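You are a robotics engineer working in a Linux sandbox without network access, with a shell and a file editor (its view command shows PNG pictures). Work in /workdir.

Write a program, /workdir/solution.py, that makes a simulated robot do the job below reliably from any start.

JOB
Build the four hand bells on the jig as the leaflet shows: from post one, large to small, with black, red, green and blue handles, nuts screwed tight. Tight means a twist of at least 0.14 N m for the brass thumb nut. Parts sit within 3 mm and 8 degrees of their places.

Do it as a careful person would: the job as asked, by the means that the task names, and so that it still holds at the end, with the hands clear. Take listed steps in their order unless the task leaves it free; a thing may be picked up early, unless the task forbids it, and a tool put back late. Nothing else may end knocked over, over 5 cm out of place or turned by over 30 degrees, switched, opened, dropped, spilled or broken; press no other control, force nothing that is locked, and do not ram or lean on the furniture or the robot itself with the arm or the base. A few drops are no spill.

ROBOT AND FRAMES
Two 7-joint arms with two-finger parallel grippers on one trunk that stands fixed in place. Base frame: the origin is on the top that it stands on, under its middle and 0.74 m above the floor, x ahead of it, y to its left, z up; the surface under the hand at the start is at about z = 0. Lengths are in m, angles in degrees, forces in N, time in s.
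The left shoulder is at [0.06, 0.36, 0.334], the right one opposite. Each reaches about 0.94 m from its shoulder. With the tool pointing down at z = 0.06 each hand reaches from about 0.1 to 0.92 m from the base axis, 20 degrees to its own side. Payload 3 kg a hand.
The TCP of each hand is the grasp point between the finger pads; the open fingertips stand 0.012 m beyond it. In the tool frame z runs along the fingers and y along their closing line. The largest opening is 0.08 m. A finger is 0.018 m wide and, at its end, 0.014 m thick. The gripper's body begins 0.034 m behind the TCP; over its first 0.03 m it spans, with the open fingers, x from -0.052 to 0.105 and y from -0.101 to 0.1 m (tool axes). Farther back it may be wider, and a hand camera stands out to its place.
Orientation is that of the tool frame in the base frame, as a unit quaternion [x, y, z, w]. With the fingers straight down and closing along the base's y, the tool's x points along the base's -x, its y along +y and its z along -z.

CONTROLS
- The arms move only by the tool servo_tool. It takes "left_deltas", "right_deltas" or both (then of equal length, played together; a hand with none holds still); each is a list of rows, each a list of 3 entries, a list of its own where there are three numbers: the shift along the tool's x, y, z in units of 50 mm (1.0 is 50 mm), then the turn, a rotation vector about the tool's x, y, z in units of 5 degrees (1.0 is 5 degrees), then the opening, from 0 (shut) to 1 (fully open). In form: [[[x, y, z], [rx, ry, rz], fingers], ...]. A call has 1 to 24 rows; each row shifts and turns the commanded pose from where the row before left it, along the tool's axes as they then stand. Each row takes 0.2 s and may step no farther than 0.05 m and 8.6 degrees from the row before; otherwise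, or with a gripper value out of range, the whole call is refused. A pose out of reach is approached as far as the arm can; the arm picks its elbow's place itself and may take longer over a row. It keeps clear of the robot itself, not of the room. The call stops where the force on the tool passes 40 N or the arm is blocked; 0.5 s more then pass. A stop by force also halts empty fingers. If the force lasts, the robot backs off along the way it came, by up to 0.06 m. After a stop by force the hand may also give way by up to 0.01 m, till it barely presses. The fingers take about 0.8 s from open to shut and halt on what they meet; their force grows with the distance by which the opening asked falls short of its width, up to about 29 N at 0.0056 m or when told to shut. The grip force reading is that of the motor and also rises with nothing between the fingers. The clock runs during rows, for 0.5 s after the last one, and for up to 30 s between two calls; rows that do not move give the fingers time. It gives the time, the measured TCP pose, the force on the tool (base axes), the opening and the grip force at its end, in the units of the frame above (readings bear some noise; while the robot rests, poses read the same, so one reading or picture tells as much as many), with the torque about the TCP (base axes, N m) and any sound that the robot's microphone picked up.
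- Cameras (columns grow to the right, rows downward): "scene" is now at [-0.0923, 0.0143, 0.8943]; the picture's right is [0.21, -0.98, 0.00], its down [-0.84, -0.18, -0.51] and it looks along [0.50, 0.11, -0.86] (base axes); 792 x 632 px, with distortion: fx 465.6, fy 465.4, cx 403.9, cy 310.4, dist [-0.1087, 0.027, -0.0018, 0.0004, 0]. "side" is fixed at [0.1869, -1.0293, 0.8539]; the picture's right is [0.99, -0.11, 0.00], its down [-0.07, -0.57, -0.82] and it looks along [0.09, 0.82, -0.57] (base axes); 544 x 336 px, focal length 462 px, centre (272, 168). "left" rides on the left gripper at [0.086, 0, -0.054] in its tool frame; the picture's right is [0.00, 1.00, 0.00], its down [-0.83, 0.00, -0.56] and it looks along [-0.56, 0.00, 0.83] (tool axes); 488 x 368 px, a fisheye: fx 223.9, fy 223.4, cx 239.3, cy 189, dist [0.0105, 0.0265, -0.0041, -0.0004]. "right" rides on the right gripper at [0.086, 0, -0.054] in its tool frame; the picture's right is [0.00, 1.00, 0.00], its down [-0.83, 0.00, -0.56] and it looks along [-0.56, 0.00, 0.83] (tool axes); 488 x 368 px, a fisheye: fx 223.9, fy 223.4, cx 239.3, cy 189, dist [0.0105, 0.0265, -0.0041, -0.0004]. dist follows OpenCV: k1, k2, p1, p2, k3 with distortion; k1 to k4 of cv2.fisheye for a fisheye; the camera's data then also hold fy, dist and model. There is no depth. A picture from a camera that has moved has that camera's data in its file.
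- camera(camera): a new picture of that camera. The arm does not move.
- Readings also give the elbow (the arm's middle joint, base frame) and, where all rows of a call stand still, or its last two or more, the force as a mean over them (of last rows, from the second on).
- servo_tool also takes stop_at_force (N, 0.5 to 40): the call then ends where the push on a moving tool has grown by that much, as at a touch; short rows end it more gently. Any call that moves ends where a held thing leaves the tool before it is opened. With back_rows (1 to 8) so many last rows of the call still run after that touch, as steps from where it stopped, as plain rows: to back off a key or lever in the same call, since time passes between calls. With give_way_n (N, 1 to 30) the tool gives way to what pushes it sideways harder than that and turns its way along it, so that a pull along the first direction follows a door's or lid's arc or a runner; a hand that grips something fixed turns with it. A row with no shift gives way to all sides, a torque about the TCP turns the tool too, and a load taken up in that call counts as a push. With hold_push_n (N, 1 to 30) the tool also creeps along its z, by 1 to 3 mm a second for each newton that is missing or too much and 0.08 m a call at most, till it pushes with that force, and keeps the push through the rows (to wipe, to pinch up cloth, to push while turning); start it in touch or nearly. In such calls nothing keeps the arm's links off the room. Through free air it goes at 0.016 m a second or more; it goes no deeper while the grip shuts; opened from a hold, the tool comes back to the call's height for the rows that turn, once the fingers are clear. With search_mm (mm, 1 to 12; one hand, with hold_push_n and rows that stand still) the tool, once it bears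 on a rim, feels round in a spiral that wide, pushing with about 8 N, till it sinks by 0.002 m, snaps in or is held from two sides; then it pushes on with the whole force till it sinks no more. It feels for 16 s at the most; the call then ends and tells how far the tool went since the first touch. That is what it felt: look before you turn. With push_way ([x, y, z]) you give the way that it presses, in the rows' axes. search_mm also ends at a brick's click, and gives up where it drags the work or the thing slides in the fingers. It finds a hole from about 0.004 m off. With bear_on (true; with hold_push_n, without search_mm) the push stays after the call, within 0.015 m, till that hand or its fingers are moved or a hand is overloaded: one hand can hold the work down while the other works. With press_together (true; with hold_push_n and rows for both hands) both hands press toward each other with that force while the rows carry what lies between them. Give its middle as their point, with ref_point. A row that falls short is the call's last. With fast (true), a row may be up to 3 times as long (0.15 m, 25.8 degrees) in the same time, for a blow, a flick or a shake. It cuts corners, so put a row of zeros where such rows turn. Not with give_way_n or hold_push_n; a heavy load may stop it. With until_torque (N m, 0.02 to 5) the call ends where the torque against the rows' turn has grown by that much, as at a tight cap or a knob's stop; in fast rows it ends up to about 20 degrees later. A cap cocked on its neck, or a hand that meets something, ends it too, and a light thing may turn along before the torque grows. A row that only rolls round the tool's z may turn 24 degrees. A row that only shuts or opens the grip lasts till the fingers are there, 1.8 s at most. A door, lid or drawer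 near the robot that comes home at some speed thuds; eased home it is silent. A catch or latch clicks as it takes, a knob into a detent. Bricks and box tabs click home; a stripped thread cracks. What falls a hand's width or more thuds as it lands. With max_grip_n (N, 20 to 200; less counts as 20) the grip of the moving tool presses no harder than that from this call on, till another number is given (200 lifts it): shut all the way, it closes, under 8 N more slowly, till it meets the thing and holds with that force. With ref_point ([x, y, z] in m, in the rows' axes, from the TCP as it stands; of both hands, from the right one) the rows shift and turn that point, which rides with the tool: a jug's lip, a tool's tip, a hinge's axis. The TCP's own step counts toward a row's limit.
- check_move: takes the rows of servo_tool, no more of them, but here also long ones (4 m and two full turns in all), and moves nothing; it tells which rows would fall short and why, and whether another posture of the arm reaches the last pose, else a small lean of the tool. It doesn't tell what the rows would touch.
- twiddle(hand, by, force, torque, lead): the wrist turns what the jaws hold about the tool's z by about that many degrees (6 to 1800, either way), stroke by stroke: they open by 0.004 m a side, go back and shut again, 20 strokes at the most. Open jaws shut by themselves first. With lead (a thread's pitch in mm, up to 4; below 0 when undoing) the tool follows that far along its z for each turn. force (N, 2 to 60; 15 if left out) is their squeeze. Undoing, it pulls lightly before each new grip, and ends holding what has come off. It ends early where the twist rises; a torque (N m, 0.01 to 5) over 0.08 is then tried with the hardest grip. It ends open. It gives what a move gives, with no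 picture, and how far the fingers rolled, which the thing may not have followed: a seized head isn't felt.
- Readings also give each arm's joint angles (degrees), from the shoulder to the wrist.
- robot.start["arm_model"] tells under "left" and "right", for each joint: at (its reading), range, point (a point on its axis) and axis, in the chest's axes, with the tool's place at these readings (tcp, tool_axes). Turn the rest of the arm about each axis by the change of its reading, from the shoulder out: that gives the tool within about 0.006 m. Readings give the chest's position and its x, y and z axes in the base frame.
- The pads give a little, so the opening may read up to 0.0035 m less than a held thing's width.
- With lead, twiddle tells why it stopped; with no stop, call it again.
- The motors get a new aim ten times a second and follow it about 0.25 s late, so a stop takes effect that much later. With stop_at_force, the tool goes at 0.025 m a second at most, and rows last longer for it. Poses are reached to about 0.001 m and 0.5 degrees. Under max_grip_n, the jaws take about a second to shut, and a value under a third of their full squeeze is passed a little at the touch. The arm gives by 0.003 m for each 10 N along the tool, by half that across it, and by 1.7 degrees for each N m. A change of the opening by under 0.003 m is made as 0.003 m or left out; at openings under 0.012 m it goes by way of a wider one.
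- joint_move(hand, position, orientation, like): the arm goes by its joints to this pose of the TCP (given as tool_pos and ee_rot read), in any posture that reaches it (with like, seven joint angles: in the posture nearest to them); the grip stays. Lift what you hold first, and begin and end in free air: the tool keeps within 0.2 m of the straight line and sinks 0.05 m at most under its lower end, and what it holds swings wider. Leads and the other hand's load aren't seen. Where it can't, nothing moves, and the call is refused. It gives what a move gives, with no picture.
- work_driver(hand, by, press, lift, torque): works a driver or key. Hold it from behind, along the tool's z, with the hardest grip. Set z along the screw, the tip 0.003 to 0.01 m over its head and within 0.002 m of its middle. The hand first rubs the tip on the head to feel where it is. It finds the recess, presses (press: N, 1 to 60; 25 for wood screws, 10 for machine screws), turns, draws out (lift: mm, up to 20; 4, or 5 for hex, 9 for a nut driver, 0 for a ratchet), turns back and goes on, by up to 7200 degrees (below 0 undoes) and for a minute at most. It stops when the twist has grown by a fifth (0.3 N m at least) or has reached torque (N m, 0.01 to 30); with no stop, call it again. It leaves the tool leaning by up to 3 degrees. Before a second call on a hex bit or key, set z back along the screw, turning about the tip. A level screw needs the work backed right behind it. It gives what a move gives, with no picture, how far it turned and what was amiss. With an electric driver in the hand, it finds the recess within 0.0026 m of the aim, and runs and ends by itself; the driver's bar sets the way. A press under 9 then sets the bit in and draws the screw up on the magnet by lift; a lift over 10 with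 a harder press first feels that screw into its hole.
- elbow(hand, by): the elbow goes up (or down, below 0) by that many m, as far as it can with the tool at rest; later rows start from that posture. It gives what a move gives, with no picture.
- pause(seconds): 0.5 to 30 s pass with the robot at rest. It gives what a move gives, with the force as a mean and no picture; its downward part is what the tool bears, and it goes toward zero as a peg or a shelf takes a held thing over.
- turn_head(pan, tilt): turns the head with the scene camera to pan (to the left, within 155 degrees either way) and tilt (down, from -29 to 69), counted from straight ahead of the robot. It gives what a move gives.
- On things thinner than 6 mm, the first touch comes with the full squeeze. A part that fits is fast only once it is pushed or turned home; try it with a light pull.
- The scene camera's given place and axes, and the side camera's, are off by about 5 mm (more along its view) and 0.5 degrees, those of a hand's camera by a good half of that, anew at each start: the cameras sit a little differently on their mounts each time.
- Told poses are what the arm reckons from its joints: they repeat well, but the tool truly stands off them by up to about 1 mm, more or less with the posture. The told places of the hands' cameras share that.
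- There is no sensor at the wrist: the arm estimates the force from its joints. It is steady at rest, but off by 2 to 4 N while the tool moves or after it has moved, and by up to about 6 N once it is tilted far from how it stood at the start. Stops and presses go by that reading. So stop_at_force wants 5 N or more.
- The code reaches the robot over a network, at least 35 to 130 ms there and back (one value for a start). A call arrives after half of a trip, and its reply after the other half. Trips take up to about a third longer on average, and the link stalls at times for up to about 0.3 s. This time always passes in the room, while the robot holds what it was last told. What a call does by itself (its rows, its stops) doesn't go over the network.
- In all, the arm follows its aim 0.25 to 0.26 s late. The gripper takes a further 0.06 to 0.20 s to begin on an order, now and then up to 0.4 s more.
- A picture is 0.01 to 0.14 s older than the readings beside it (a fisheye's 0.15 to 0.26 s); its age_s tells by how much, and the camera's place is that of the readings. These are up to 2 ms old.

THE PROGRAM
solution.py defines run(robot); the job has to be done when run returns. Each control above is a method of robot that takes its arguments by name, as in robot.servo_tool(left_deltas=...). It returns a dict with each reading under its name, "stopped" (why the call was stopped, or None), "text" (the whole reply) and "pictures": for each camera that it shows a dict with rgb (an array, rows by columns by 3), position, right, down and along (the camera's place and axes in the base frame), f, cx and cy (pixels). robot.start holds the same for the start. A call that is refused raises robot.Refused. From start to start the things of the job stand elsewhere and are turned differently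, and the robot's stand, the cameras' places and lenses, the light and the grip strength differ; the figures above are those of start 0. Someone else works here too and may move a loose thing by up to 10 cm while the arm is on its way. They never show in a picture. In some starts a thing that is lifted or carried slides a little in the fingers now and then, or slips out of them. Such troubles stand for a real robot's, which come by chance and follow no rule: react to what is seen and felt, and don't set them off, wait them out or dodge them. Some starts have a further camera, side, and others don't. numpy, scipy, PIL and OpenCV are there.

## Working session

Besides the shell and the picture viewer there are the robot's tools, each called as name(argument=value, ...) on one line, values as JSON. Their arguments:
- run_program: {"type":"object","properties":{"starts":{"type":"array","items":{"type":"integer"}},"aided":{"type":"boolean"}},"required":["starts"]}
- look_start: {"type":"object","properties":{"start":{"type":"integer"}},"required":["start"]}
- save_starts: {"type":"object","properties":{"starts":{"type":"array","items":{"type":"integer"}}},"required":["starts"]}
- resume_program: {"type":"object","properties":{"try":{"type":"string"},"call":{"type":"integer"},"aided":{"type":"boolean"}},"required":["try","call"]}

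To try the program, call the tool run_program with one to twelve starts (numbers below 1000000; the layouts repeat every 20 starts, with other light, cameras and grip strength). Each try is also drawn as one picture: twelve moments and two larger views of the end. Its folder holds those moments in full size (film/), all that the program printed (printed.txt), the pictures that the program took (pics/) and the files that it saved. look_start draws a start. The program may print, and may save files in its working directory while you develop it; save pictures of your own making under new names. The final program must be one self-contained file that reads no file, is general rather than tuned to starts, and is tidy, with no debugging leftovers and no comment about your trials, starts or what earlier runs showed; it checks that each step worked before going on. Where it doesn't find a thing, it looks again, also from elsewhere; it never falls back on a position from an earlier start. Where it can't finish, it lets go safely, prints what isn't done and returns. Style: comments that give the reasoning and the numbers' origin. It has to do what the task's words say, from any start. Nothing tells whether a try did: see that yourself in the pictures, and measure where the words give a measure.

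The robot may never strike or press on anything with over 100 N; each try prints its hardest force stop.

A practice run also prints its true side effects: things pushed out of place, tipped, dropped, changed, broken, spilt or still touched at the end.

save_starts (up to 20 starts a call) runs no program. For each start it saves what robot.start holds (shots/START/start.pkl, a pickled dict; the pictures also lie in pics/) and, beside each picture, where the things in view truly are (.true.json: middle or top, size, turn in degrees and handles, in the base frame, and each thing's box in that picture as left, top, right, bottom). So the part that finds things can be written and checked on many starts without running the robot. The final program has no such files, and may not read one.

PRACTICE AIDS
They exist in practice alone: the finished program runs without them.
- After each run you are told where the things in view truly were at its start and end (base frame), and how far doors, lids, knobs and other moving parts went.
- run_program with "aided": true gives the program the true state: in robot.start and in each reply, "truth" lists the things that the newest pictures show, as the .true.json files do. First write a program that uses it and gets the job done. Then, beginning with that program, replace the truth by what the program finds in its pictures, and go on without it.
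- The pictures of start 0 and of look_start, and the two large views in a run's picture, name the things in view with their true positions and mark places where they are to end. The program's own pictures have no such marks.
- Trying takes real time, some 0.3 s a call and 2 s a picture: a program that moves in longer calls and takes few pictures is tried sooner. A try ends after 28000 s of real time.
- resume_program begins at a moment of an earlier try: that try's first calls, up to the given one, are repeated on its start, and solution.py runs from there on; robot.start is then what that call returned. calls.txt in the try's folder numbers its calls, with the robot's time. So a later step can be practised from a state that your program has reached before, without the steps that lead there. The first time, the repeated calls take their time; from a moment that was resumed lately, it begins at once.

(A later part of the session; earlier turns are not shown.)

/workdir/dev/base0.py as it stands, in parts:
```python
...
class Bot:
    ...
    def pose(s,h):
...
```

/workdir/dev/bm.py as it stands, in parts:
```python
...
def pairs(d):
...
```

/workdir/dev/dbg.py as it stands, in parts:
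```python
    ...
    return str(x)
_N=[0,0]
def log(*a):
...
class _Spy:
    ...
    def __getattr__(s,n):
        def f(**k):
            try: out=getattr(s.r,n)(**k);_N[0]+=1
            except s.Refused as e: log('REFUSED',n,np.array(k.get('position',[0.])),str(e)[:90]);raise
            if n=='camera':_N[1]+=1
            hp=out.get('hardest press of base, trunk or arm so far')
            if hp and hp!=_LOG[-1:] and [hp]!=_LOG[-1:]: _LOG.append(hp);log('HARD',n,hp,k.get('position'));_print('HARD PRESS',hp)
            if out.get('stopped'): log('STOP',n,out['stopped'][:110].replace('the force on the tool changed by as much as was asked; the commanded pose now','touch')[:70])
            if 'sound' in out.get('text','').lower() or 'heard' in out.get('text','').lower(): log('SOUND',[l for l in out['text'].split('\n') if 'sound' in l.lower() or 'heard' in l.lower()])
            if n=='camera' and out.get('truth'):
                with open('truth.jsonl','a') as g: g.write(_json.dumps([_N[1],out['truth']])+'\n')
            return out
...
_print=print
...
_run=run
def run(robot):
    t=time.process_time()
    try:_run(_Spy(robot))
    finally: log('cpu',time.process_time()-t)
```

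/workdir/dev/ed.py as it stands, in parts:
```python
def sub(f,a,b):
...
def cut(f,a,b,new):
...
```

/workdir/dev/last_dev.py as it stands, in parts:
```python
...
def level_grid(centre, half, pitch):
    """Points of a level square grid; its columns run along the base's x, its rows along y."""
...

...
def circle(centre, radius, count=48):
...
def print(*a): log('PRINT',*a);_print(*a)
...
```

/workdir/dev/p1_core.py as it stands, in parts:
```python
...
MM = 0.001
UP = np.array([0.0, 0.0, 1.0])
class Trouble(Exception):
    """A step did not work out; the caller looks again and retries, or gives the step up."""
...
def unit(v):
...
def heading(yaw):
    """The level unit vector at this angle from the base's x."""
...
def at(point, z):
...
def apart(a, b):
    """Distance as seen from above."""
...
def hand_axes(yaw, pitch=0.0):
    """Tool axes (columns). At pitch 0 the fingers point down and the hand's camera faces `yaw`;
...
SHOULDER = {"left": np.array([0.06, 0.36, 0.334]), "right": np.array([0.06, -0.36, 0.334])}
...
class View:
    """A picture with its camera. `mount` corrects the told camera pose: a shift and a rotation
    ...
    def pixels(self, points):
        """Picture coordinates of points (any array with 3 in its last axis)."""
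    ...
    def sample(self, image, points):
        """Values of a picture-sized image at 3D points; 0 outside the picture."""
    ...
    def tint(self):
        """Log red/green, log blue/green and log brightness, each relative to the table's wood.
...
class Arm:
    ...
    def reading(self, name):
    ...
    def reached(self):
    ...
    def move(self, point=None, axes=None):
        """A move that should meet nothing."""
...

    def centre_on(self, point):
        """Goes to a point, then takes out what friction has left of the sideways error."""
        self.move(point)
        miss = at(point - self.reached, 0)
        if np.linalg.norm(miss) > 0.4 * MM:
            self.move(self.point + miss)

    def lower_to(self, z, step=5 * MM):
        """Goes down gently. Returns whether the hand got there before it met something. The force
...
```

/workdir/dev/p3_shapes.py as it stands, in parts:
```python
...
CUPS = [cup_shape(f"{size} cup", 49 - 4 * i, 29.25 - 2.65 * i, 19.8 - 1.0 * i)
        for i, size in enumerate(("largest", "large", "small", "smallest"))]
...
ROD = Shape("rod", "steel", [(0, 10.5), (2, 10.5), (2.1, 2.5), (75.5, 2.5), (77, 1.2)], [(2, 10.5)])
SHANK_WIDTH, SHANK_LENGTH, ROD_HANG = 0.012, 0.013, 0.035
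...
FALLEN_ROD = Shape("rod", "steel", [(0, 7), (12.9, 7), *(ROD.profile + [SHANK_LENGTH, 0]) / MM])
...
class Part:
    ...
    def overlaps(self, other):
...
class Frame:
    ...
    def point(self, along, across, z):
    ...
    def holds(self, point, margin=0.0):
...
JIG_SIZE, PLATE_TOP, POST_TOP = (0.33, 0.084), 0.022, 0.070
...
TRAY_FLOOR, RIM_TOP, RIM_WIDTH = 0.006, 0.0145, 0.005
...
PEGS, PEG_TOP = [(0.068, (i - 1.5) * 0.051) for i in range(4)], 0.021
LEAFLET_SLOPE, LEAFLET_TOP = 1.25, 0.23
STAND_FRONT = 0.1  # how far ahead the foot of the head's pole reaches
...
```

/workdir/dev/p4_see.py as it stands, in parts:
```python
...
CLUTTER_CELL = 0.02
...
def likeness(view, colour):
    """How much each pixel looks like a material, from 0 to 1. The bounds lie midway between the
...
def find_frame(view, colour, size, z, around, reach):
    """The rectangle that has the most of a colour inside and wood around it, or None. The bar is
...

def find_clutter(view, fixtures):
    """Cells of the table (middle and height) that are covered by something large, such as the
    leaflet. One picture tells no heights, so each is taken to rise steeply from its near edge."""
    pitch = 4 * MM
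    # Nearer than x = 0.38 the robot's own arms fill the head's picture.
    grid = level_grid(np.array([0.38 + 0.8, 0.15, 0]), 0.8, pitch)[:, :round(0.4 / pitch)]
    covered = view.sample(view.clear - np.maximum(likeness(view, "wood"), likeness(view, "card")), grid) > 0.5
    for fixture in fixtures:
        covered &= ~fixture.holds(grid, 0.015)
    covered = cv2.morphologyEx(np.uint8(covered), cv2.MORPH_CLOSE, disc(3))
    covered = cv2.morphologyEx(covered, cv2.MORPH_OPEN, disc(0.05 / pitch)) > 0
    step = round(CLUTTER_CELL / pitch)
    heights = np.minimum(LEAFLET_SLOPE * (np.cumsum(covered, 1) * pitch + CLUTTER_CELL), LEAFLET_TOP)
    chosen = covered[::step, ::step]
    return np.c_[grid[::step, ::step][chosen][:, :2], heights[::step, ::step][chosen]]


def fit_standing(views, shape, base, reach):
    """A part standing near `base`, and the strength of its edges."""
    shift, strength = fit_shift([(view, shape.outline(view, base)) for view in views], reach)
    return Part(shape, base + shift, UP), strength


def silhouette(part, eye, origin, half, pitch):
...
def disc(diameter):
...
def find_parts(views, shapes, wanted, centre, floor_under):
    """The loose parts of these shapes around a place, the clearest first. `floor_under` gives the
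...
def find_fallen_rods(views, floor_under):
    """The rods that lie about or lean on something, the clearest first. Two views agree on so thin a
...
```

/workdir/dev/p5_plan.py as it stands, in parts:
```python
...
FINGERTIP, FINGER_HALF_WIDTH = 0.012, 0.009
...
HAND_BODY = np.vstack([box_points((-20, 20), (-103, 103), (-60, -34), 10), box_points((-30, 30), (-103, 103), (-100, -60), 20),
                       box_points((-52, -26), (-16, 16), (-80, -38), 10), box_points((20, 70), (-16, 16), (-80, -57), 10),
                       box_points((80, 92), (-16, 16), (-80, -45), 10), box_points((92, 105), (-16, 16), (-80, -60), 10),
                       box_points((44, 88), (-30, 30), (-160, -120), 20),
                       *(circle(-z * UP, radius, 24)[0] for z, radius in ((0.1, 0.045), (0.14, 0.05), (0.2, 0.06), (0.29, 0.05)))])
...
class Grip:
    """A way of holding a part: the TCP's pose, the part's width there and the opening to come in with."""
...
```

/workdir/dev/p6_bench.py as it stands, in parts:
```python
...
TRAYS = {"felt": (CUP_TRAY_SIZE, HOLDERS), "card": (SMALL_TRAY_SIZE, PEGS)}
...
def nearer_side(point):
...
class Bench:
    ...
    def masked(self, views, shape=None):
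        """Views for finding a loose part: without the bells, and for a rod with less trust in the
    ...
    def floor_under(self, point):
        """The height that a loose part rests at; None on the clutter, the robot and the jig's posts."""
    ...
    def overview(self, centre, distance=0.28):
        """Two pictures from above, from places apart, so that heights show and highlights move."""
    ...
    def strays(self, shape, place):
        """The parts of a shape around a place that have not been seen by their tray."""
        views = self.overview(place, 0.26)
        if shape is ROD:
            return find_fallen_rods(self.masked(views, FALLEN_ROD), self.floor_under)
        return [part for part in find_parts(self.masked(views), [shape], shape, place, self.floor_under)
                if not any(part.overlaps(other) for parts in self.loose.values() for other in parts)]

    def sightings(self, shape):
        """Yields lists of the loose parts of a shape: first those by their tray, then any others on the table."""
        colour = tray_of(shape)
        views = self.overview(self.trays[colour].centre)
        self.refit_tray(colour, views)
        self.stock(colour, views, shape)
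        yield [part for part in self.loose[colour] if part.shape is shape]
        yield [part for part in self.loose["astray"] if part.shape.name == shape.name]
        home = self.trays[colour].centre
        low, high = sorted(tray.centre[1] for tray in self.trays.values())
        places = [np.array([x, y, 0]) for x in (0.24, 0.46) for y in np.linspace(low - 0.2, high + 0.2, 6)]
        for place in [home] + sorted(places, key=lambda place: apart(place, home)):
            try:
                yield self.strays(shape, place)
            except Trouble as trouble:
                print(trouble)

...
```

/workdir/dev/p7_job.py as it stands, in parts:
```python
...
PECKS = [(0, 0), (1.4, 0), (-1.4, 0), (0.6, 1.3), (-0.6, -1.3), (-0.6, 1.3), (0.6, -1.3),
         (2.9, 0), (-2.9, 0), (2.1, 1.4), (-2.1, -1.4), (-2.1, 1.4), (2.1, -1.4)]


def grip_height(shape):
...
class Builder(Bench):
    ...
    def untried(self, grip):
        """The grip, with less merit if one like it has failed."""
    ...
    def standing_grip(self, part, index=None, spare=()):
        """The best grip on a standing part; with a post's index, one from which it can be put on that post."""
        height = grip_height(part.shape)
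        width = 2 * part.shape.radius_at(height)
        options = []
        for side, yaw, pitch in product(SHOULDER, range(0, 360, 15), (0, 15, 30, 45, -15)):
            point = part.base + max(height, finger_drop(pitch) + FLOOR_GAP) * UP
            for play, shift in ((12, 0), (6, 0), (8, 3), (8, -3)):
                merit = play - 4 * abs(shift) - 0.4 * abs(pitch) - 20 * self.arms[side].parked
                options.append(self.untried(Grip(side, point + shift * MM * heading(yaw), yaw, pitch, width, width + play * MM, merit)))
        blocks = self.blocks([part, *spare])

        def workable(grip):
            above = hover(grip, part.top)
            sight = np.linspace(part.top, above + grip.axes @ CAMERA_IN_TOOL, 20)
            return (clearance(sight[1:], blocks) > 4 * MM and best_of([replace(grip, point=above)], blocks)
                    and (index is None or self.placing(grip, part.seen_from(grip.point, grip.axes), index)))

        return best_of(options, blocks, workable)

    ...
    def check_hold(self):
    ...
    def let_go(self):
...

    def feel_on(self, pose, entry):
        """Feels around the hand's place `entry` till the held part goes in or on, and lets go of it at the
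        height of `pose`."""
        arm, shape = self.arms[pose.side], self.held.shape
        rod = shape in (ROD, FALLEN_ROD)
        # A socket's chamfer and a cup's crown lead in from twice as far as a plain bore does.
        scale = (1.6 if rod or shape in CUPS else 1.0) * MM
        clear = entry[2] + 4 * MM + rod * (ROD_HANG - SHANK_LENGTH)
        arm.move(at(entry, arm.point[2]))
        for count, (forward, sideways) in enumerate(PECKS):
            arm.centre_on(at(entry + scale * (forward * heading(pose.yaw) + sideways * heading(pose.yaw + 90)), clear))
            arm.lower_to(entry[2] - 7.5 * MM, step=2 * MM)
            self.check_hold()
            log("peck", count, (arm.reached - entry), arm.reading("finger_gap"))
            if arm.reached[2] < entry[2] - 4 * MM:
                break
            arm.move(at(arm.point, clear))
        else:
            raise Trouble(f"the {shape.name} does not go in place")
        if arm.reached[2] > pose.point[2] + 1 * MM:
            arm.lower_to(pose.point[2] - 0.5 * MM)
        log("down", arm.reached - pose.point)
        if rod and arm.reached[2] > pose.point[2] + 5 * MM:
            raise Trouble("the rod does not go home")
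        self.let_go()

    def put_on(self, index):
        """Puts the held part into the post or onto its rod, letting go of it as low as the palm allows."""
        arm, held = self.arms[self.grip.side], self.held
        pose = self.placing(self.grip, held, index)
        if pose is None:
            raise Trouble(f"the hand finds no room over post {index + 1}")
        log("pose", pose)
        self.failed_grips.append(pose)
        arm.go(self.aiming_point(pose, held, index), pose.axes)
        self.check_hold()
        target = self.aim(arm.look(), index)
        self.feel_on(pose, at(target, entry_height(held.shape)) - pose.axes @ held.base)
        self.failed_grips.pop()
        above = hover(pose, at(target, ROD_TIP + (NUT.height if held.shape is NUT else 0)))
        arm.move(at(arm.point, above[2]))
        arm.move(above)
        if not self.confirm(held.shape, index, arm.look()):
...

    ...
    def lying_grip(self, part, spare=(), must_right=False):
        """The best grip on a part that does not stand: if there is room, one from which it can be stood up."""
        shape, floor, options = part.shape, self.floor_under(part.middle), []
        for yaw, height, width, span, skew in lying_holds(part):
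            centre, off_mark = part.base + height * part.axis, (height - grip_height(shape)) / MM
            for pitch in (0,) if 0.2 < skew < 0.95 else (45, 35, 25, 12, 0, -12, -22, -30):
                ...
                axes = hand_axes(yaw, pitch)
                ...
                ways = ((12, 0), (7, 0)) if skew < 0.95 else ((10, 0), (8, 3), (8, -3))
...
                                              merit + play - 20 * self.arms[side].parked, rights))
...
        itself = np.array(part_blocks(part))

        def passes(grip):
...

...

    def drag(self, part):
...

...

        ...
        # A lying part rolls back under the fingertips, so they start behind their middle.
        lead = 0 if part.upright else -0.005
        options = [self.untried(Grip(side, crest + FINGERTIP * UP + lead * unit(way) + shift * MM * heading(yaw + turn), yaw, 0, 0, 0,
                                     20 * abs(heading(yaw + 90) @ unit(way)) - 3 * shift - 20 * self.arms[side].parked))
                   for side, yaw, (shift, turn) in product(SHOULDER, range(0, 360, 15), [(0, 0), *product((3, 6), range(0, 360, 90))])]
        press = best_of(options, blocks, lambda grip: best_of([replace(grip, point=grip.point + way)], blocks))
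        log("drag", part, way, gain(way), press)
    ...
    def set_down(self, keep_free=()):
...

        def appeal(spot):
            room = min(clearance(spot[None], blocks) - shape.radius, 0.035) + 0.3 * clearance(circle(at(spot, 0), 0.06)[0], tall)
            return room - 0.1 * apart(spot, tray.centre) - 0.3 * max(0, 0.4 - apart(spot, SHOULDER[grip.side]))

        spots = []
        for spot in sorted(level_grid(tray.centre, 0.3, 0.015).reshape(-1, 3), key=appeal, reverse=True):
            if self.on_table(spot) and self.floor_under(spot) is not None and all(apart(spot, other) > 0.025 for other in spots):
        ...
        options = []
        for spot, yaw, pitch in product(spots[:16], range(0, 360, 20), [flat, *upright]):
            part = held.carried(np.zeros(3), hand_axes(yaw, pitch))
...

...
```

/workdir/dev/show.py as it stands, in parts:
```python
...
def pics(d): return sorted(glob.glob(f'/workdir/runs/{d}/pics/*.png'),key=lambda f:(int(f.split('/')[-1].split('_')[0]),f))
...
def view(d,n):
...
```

View /workdir/dev/a.png

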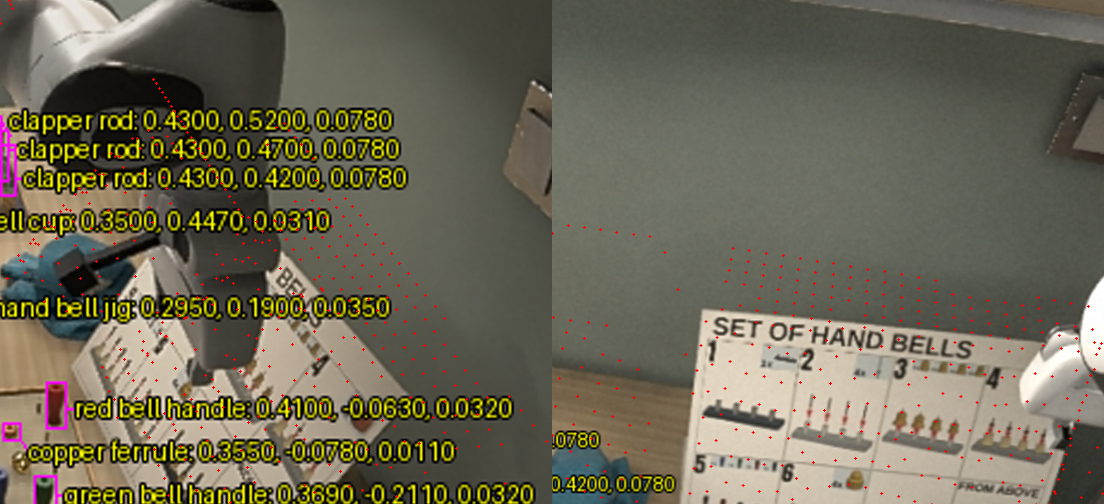

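```bash
cd /workdir/dev; cat > t.py <<'E'
from bm import *
D=[d for d in sorted(os.listdir('../runs')) if d[:3] in('012','023','024','025','028')]
ims=[]
for d in D:
    F=[f for f in pics(d) if 'scene' in f]
    if len(F)<2: continue
    v=View(pic(F[1]));m=np.array([.35,.1,0])
    fx=[find_frame(v,'jig',JIG_SIZE,PLATE_TOP,m,.6)]+[find_frame(v,c,s,TRAY_FLOOR,m,.6) for c,(s,_) in TRAYS.items()]
    if not all(fx): print(d,'no fixtures');continue
    C=find_clutter(v,fx)
    g=level_grid(np.array([.55,.1,0]),.7,.004)[:,125:235]
    im=bgr(v.sample(v.rgb,g)).transpose(1,0,2)[::-1,::-1].copy()
    for c in C: cv2.circle(im,(int((.8-c[1])/.004),int((g[0,-1,0]-c[0])/.004)),1,(0,int(255-min(255,c[2]*1000)),255),-1)
    ims.append(im)
while len(ims)%3: ims.append(ims[0]*0)
cv2.imwrite('a.png',np.vstack([np.hstack(ims[i:i+3]) for i in range(0,len(ims),3)]))
v=View(pic([f for f in pics('028_start0') if 'scene' in f][1]));cv2.imwrite('b.png',bgr(v.rgb)[:330,380:760])
E
python t.py
```

```text
(no output)
```

View /workdir/dev/a.png

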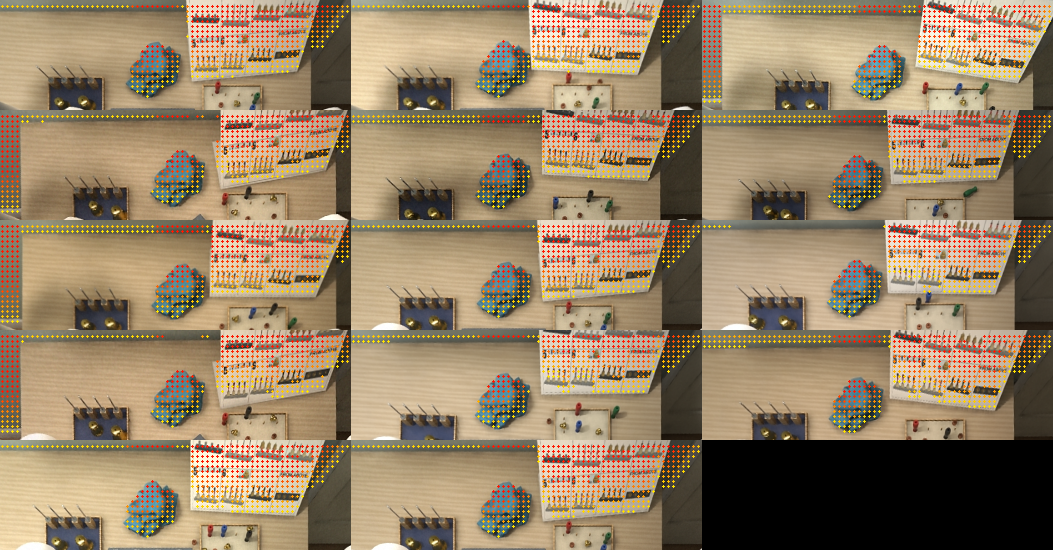

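View /workdir/dev/b.png

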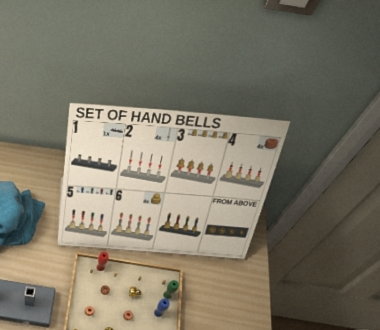

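```bash
cd /workdir/dev; python - <<'E'
from bm import *
d='028_start0';v=View(pic([f for f in pics(d) if 'scene' in f][1]))
px=np.array([(59,245),(245,258),(290,121),(70,103)])+[380,0]
def corners(x):
    o=np.array([x[0],x[1],0.003]);w=heading(x[2]-90)*x[3];u=heading(x[2])*x[4]+UP*x[5]
    return np.array([o,o+w,o+w+u,o+u])
r=least_squares(lambda x:(v.pixels(corners(x))-px).ravel(),[.47,.02,0,.42,.2,.2]);print(r.x.round(3),r.fun);print(corners(r.x)*1e3)
b,P=pairs(d);b.bells=[[] for _ in range(4)];b.loose={};b.arms={s:type('A',(),dict(parked=s=='right',side=s))() for s in SHOULDER}
class Stop(Exception):pass
def take(s):
    class A:
        def go(s,p,a): print('pose',p*1e3,a[:,2],'lowest over leaflet',min(((q[2]-(q[0]-r.x[0])*r.x[5]/r.x[4]),*q*1e3) for q in p+HAND_BODY@a.T if q[1]<r.x[1]+.01))
        def look(s): return 1
    return A()
b.take=take
low,high=sorted(t.centre[1] for t in b.trays.values())
b.overview(np.array([.46,np.linspace(low-.2,high+.2,6)[2],0]),.26)
E
```

```text
[0.46 0.03 5.83 0.42 0.15 0.26] [-0.65 -0.02  0.06 -0.02 -0.02 -0.24  0.54  0.27]
[[ 459.17   31.54    3.  ]
 [ 501.95 -387.7     3.  ]
 [ 653.12 -372.28  262.23]
 [ 610.34   46.97  262.23]]
pose [463.62   5.93 172.84] [-0.23  0.39 -0.89] lowest over leaflet (np.float64(0.006176730436886546), np.float64(569.2998458157923), np.float64(29.318074040771023), np.float64(194.0568765438407))
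pose [500.87  67.86 172.84] [-0.16  0.43 -0.89] lowest over leaflet (np.float64(-0.030383005030894722), np.float64(622.5396381782175), np.float64(36.109011982976654), np.float64(248.32340214287754))
```

```bash
cd /workdir/dev; python - <<'E'
from ed import *
sub('p3_shapes.py','LEAFLET_SLOPE, LEAFLET_TOP = 1.25, 0.23','LEAFLET_SLOPE, LEAFLET_TOP, CLOTH_TOP = 1.75, 0.265, 0.1')
cut('p4_see.py','def find_clutter','def fit_standing','''def find_clutter(view, fixtures):
    """Cells of the table (middle and height) that are covered by something large. One picture tells
    no heights, so each patch is taken to rise steeply from its near edge: as high as the leaflet if it
    runs on to the wall, else as high as a heaped cloth."""
    pitch = 4 * MM
    # Nearer than x = 0.38 the robot's own arms fill the head's picture, and beyond 0.7 the wall does.
    grid = level_grid(np.array([0.38 + 0.8, 0.15, 0]), 0.8, pitch)[:, :round(0.32 / pitch)]
    covered = view.sample(view.clear - np.maximum(likeness(view, "wood"), likeness(view, "card") * (view.tint[..., 2] > 0.1)), grid) > 0.5
    for fixture in fixtures:
        covered &= ~fixture.holds(grid, 0.015)
    # Small parts drop out, and then the gaps that pale paper leaves are filled.
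    for operation, size in ((cv2.MORPH_CLOSE, 0.012), (cv2.MORPH_OPEN, 0.05), (cv2.MORPH_CLOSE, 0.08)):
        covered = cv2.morphologyEx(np.uint8(covered), operation, disc(size / pitch))
    heights = np.minimum(LEAFLET_SLOPE * (np.cumsum(covered, 1) * pitch + CLUTTER_CELL), np.where(covered[:, -1:], LEAFLET_TOP, CLOTH_TOP)) * covered
    # The head sees the leaflet's top up to 0.05 to the side of where it is.
    beside = ndimage.maximum_filter1d(heights, round(0.1 / pitch), axis=0)
    heights = np.where(beside > CLOTH_TOP, beside, heights)
    step = round(CLUTTER_CELL / pitch)
    cells = np.dstack([grid[..., :2], heights])[::step, ::step]
    return cells[cells[..., 2] > 0]


''')
f='p7_job.py'
cut(f,'    def feel_on','    def put_on','''    def feel_on(self, pose, entry):
        """Feels around the hand's place `entry` till the held part goes in or on, and lets go of it at the
        height of `pose`."""
        arm, shape = self.arms[pose.side], self.held.shape
        rod = shape in (ROD, FALLEN_ROD)
        # A socket's chamfer and a cup's crown lead in from farther off than a plain bore does.
        scale = (1.6 if rod or shape in CUPS else 1.0) * MM
        clear = entry[2] + 4 * MM + rod * (ROD_HANG - SHANK_LENGTH)
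        # A bore is on once it is 4 mm down; a shank has to go nearly home, as it can jam in the chamfer.
        depth, enough = (SHANK_LENGTH + 0.5 * MM, 8 * MM) if rod else (7.5 * MM, 4 * MM)
        tries = [(*offset, 0) for offset in PECKS]
        tries[1:1] = [(0, 0, twist) for twist in TWISTS if rod]
        arm.move(at(entry, arm.point[2]))
        for forward, sideways, twist in tries:
            axes = hand_axes(pose.yaw + twist, pose.pitch)
            spot = entry + (pose.axes - axes) @ self.held.base + scale * (forward * heading(pose.yaw) + sideways * heading(pose.yaw + 90))
            arm.centre_on(at(spot, clear), axes)
            arm.lower_to(entry[2] - depth, step=2 * MM)
            self.check_hold()
            log("peck", forward, sideways, twist, (arm.reached - entry), arm.reading("finger_gap"))
            if arm.reached[2] < entry[2] - enough:
                break
            arm.move(at(arm.point, clear))
        else:
            raise Trouble(f"the {shape.name} does not go in place")
        if not rod and arm.reached[2] > pose.point[2] + 1 * MM:
            arm.lower_to(pose.point[2] - 0.5 * MM)
        log("down", arm.reached - pose.point)
        self.let_go()

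''')
sub(f,'''(-2.1, 1.4), (2.1, -1.4)]
''','''(-2.1, 1.4), (2.1, -1.4)]
TWISTS = (6, -6, 13, -13)  # a square shank goes into its socket when it is turned right to about 4 degrees
''')
sub('p1_core.py','''    def centre_on(self, point):''','''    def centre_on(self, point, axes):''')
sub('p1_core.py','''        self.move(point)
        miss =''','''        self.move(point, axes)
        miss =''')
# rods: the arm by the holders
sub(f,'''                options += [self.untried(Grip(side, point + shift * MM * heading(yaw), yaw, pitch, width, span + play * MM,
                                              merit + play - 20 * self.arms[side].parked, rights))
                            for side, (play, shift) in product(SHOULDER, ways) if rights or not must_right]
''','''                options += [self.untried(Grip(side, point + shift * MM * heading(yaw), yaw, pitch, width, span + play * MM,
                                              merit + play - 20 * self.arms[side].parked, rights))
                            for side, (play, shift) in product(sides, ways) if rights or not must_right]
''')
sub(f,'''        shape, floor, options = part.shape, self.floor_under(part.middle), []
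''','''        shape, floor, options = part.shape, self.floor_under(part.middle), []
        sides = [nearer_side(self.trays["felt"].centre)] if shape is FALLEN_ROD else SHOULDER  # only one arm reaches the holders
''')
sub(f,'''            return room - 0.1 * apart(spot, tray.centre) - 0.3 * max(0, 0.4 - apart(spot, SHOULDER[grip.side]))
''','''            # An arm works most freely from 0.4 to 0.7 from its shoulder.
            return room - 0.1 * apart(spot, tray.centre) - 0.3 * max(0, abs(apart(spot, SHOULDER[grip.side]) - 0.55) - 0.15)
''')
sub(f,'level_grid(tray.centre, 0.3, 0.015)','level_grid(tray.centre, 0.36, 0.015)')
sub(f,'product(spots[:16], range','product(spots[:24], range')
cut(f,'''        options = [self.untried(Grip(side, crest + FINGERTIP''','''        press = best_of''','''        options = []
        for side, yaw, pitch in product(SHOULDER, range(0, 360, 15), (0, 15, 30)):
            # Pitched fingers press with the edge of their tips.
            tips = hand_axes(yaw, pitch) @ [-FINGER_HALF_WIDTH * (pitch > 0), 0, FINGERTIP]
            merit = 20 * abs(heading(yaw + 90) @ unit(way)) - 2 * pitch - 20 * self.arms[side].parked
            options += [self.untried(Grip(side, crest - tips + lead * unit(way) + shift * MM * heading(yaw + turn), yaw, pitch, 0, 0, merit - 3 * shift))
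                        for shift, turn in [(0, 0), *product((3, 6), (90, 270) if pitch else range(0, 360, 90))]]
''')
sub(f,'lead = 0 if part.upright else -0.005','lead = 0 if part.upright else -0.005 * abs(np.cross(part.axis, unit(way))[2])')
f='p6_bench.py'
cut(f,'        if shape is ROD:\n            return find_fallen','    def sightings','''        known = [part for parts in self.loose.values() for part in parts]
        if shape is ROD:
            # A collar cannot lie inside another part.
            return [rod for rod in find_fallen_rods(self.masked(views, FALLEN_ROD), self.floor_under)
                    if not any(apart(rod.base + SHANK_LENGTH * rod.axis, other.middle) < other.shape.radius + 5 * MM
                               or (other.shape is FALLEN_ROD and rod.overlaps(other)) for other in known)]
        return [part for part in find_parts(self.masked(views), [shape], shape, place, self.floor_under)
                if not any(map(part.overlaps, known))]

''')
sub('dbg.py',"        def f(**k):\n","        def f(**k):\n            if _N[0]>_CAP[0]: raise SystemExit('call cap')\n")
sub('dbg.py',"_N=[0,0]","_N=[0,0];_CAP=[1300]")
sub('dbg.py',"    try:_run(_Spy(robot))\n","    try:_run(_Spy(robot))\n    except SystemExit: _print('CALL CAP')\n")
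E
python t.py
```

```text
(no output)
```

View /workdir/dev/a.png

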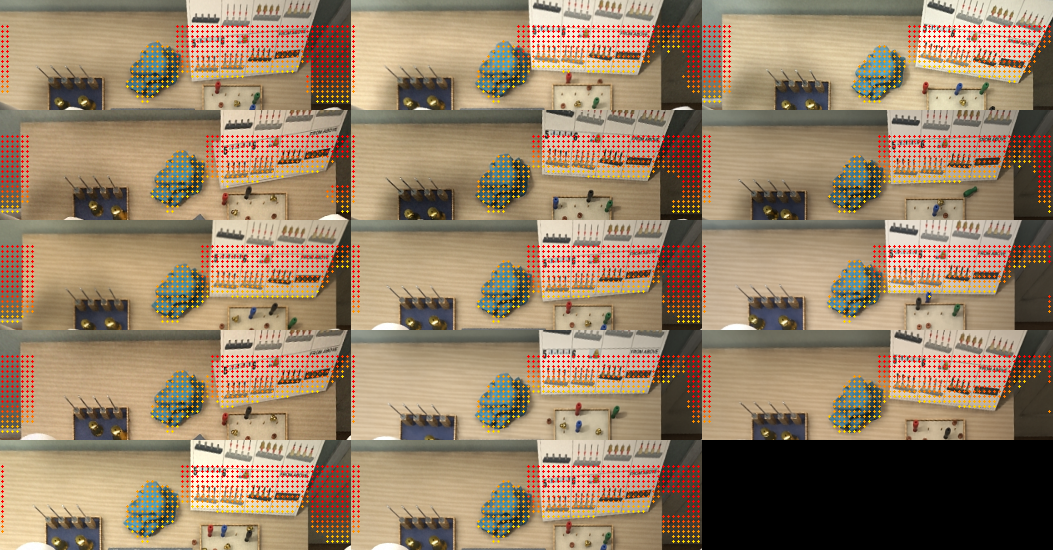

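```bash
cd /workdir/dev; ls; wc -l p*.py dbg.py; cat mk.sh; cat dbg.py; cat lg.sh lg2.sh
```

```text
a.png
b.png
base0.py
base1.py
bm.py
cam.py
dbg.py
dbg2.py
drop.py
ed.py
exp.sh
frames.pkl
kin.py
last_dev.py
lay.py
lg.sh
lg2.sh
lib.py
mk.sh
o1.txt
o2.txt
old
p1_core.py
p2_fit.py
p3_shapes.py
p4_see.py
p5_plan.py
p6_bench.py
p7_job.py
sheet.py
show.py
survey_body.py
t.py
t2.py
t3.py
x.py
   348 p1_core.py
    82 p2_fit.py
   172 p3_shapes.py
   379 p4_see.py
   145 p5_plan.py
   222 p6_bench.py
   610 p7_job.py
    48 dbg.py
  2006 total
#!/bin/bash
# usage: mk.sh [extra files]  -> builds ../solution.py from p[0-9]_*.py and the extras
cd /workdir/dev
( for p in p[0-9]_*.py "$@"; do cat $p; echo; echo; done ) > ../solution.py
python -m py_compile ../solution.py
# ---- development only
import json as _json
_LOG=[]
def _f(x):
    if isinstance(x,Part): return f"{x.shape.name}@{_f(x.base)}"+("" if x.axis[2]>0.999 else f"ax{bearing(x.axis):.0f}/{math.degrees(math.acos(x.axis[2])):.0f}")
    if isinstance(x,Grip): return f"<{x.side[0]} {_f(x.point)} y{x.yaw:.0f} p{x.pitch:.0f} o{(x.opening-x.width)*1e3:.0f} m{x.merit:.0f}>"
    if isinstance(x,np.ndarray): return "("+",".join(f"{v*1e3:.1f}" for v in x.ravel())+")"
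    if isinstance(x,(float,np.floating)): return f"{x:.4f}"
    return str(x)
_N=[0,0];_CAP=[1300]
def log(*a):
    with open('log.txt','a') as f: f.write(f"c{_N[0]} p{_N[1]} "+" ".join(_f(x) for x in a)+"\n")
class _Spy:
    def __init__(s,r): s.r=r;s.start=r.start;s.Refused=r.Refused
    def __getattr__(s,n):
        def f(**k):
            if _N[0]>_CAP[0]: raise SystemExit('call cap')
            try: out=getattr(s.r,n)(**k);_N[0]+=1
            except s.Refused as e: log('REFUSED',n,np.array(k.get('position',[0.])),str(e)[:90]);raise
            if n=='camera':_N[1]+=1
            hp=out.get('hardest press of base, trunk or arm so far')
            if hp and hp!=_LOG[-1:] and [hp]!=_LOG[-1:]: _LOG.append(hp);log('HARD',n,hp,k.get('position'));_print('HARD PRESS',hp)
            if out.get('stopped'): log('STOP',n,out['stopped'][:110].replace('the force on the tool changed by as much as was asked; the commanded pose now','touch')[:70])
            if 'sound' in out.get('text','').lower() or 'heard' in out.get('text','').lower(): log('SOUND',[l for l in out['text'].split('\n') if 'sound' in l.lower() or 'heard' in l.lower()])
            if n=='camera' and out.get('truth'):
                with open('truth.jsonl','a') as g: g.write(_json.dumps([_N[1],out['truth']])+'\n')
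            return out
        return f
_print=print
def print(*a): log('PRINT',*a);_print(*a)
_cal=Bench.calibrate
def _cal2(self,c):
    _cal(self,c);log('mounts',_json.dumps({s:a.mount.tolist() for s,a in self.arms.items()}))
Bench.calibrate=_cal2
_st=Bench.stock
def _st2(self,c,*a):
    _st(self,c,*a);log('stock',self.trays[c].centre,round(self.trays[c].yaw,1),*self.loose[c])
Bench.stock=_st2
_rj=Bench.read_jig
def _rj2(self):
    _rj(self);log('jig',self.jig.centre,self.jig.yaw)
Bench.read_jig=_rj2
_run=run
def run(robot):
    t=time.process_time()
    try:_run(_Spy(robot))
    except SystemExit: _print('CALL CAP')
    finally: log('cpu',time.process_time()-t)
#!/bin/bash
# usage: lg.sh rundir -> the notable lines of its log
f=/workdir/runs/$1/log.txt
grep -a "PRINT\|HARD\|REFUSED\|SOUND\| None$\|drag\|set_down\|peck [1-9]\|cpu" $f | cut -c1-${2:-150}
grep -a STOP $f | grep -av "touch\|torque asked" | cut -c1-130
grep -a -B1 "STOP twiddle" $f | grep -a "twiddle [0-9]" | cut -c1-60 | tr '\n' ';'; echo
#!/bin/bash
grep -av "STOP.*touch\|stock\|tray\|socket\|calibrate\|mounts\|recognise\|hover\| aim \|SOUND\| down \| pose <\|sighted . *$" /workdir/runs/$1/log.txt | sed 's/\.[0-9]\([,)]\)/\1/g; s/; trying again//' | cut -c1-${2:-140}
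```

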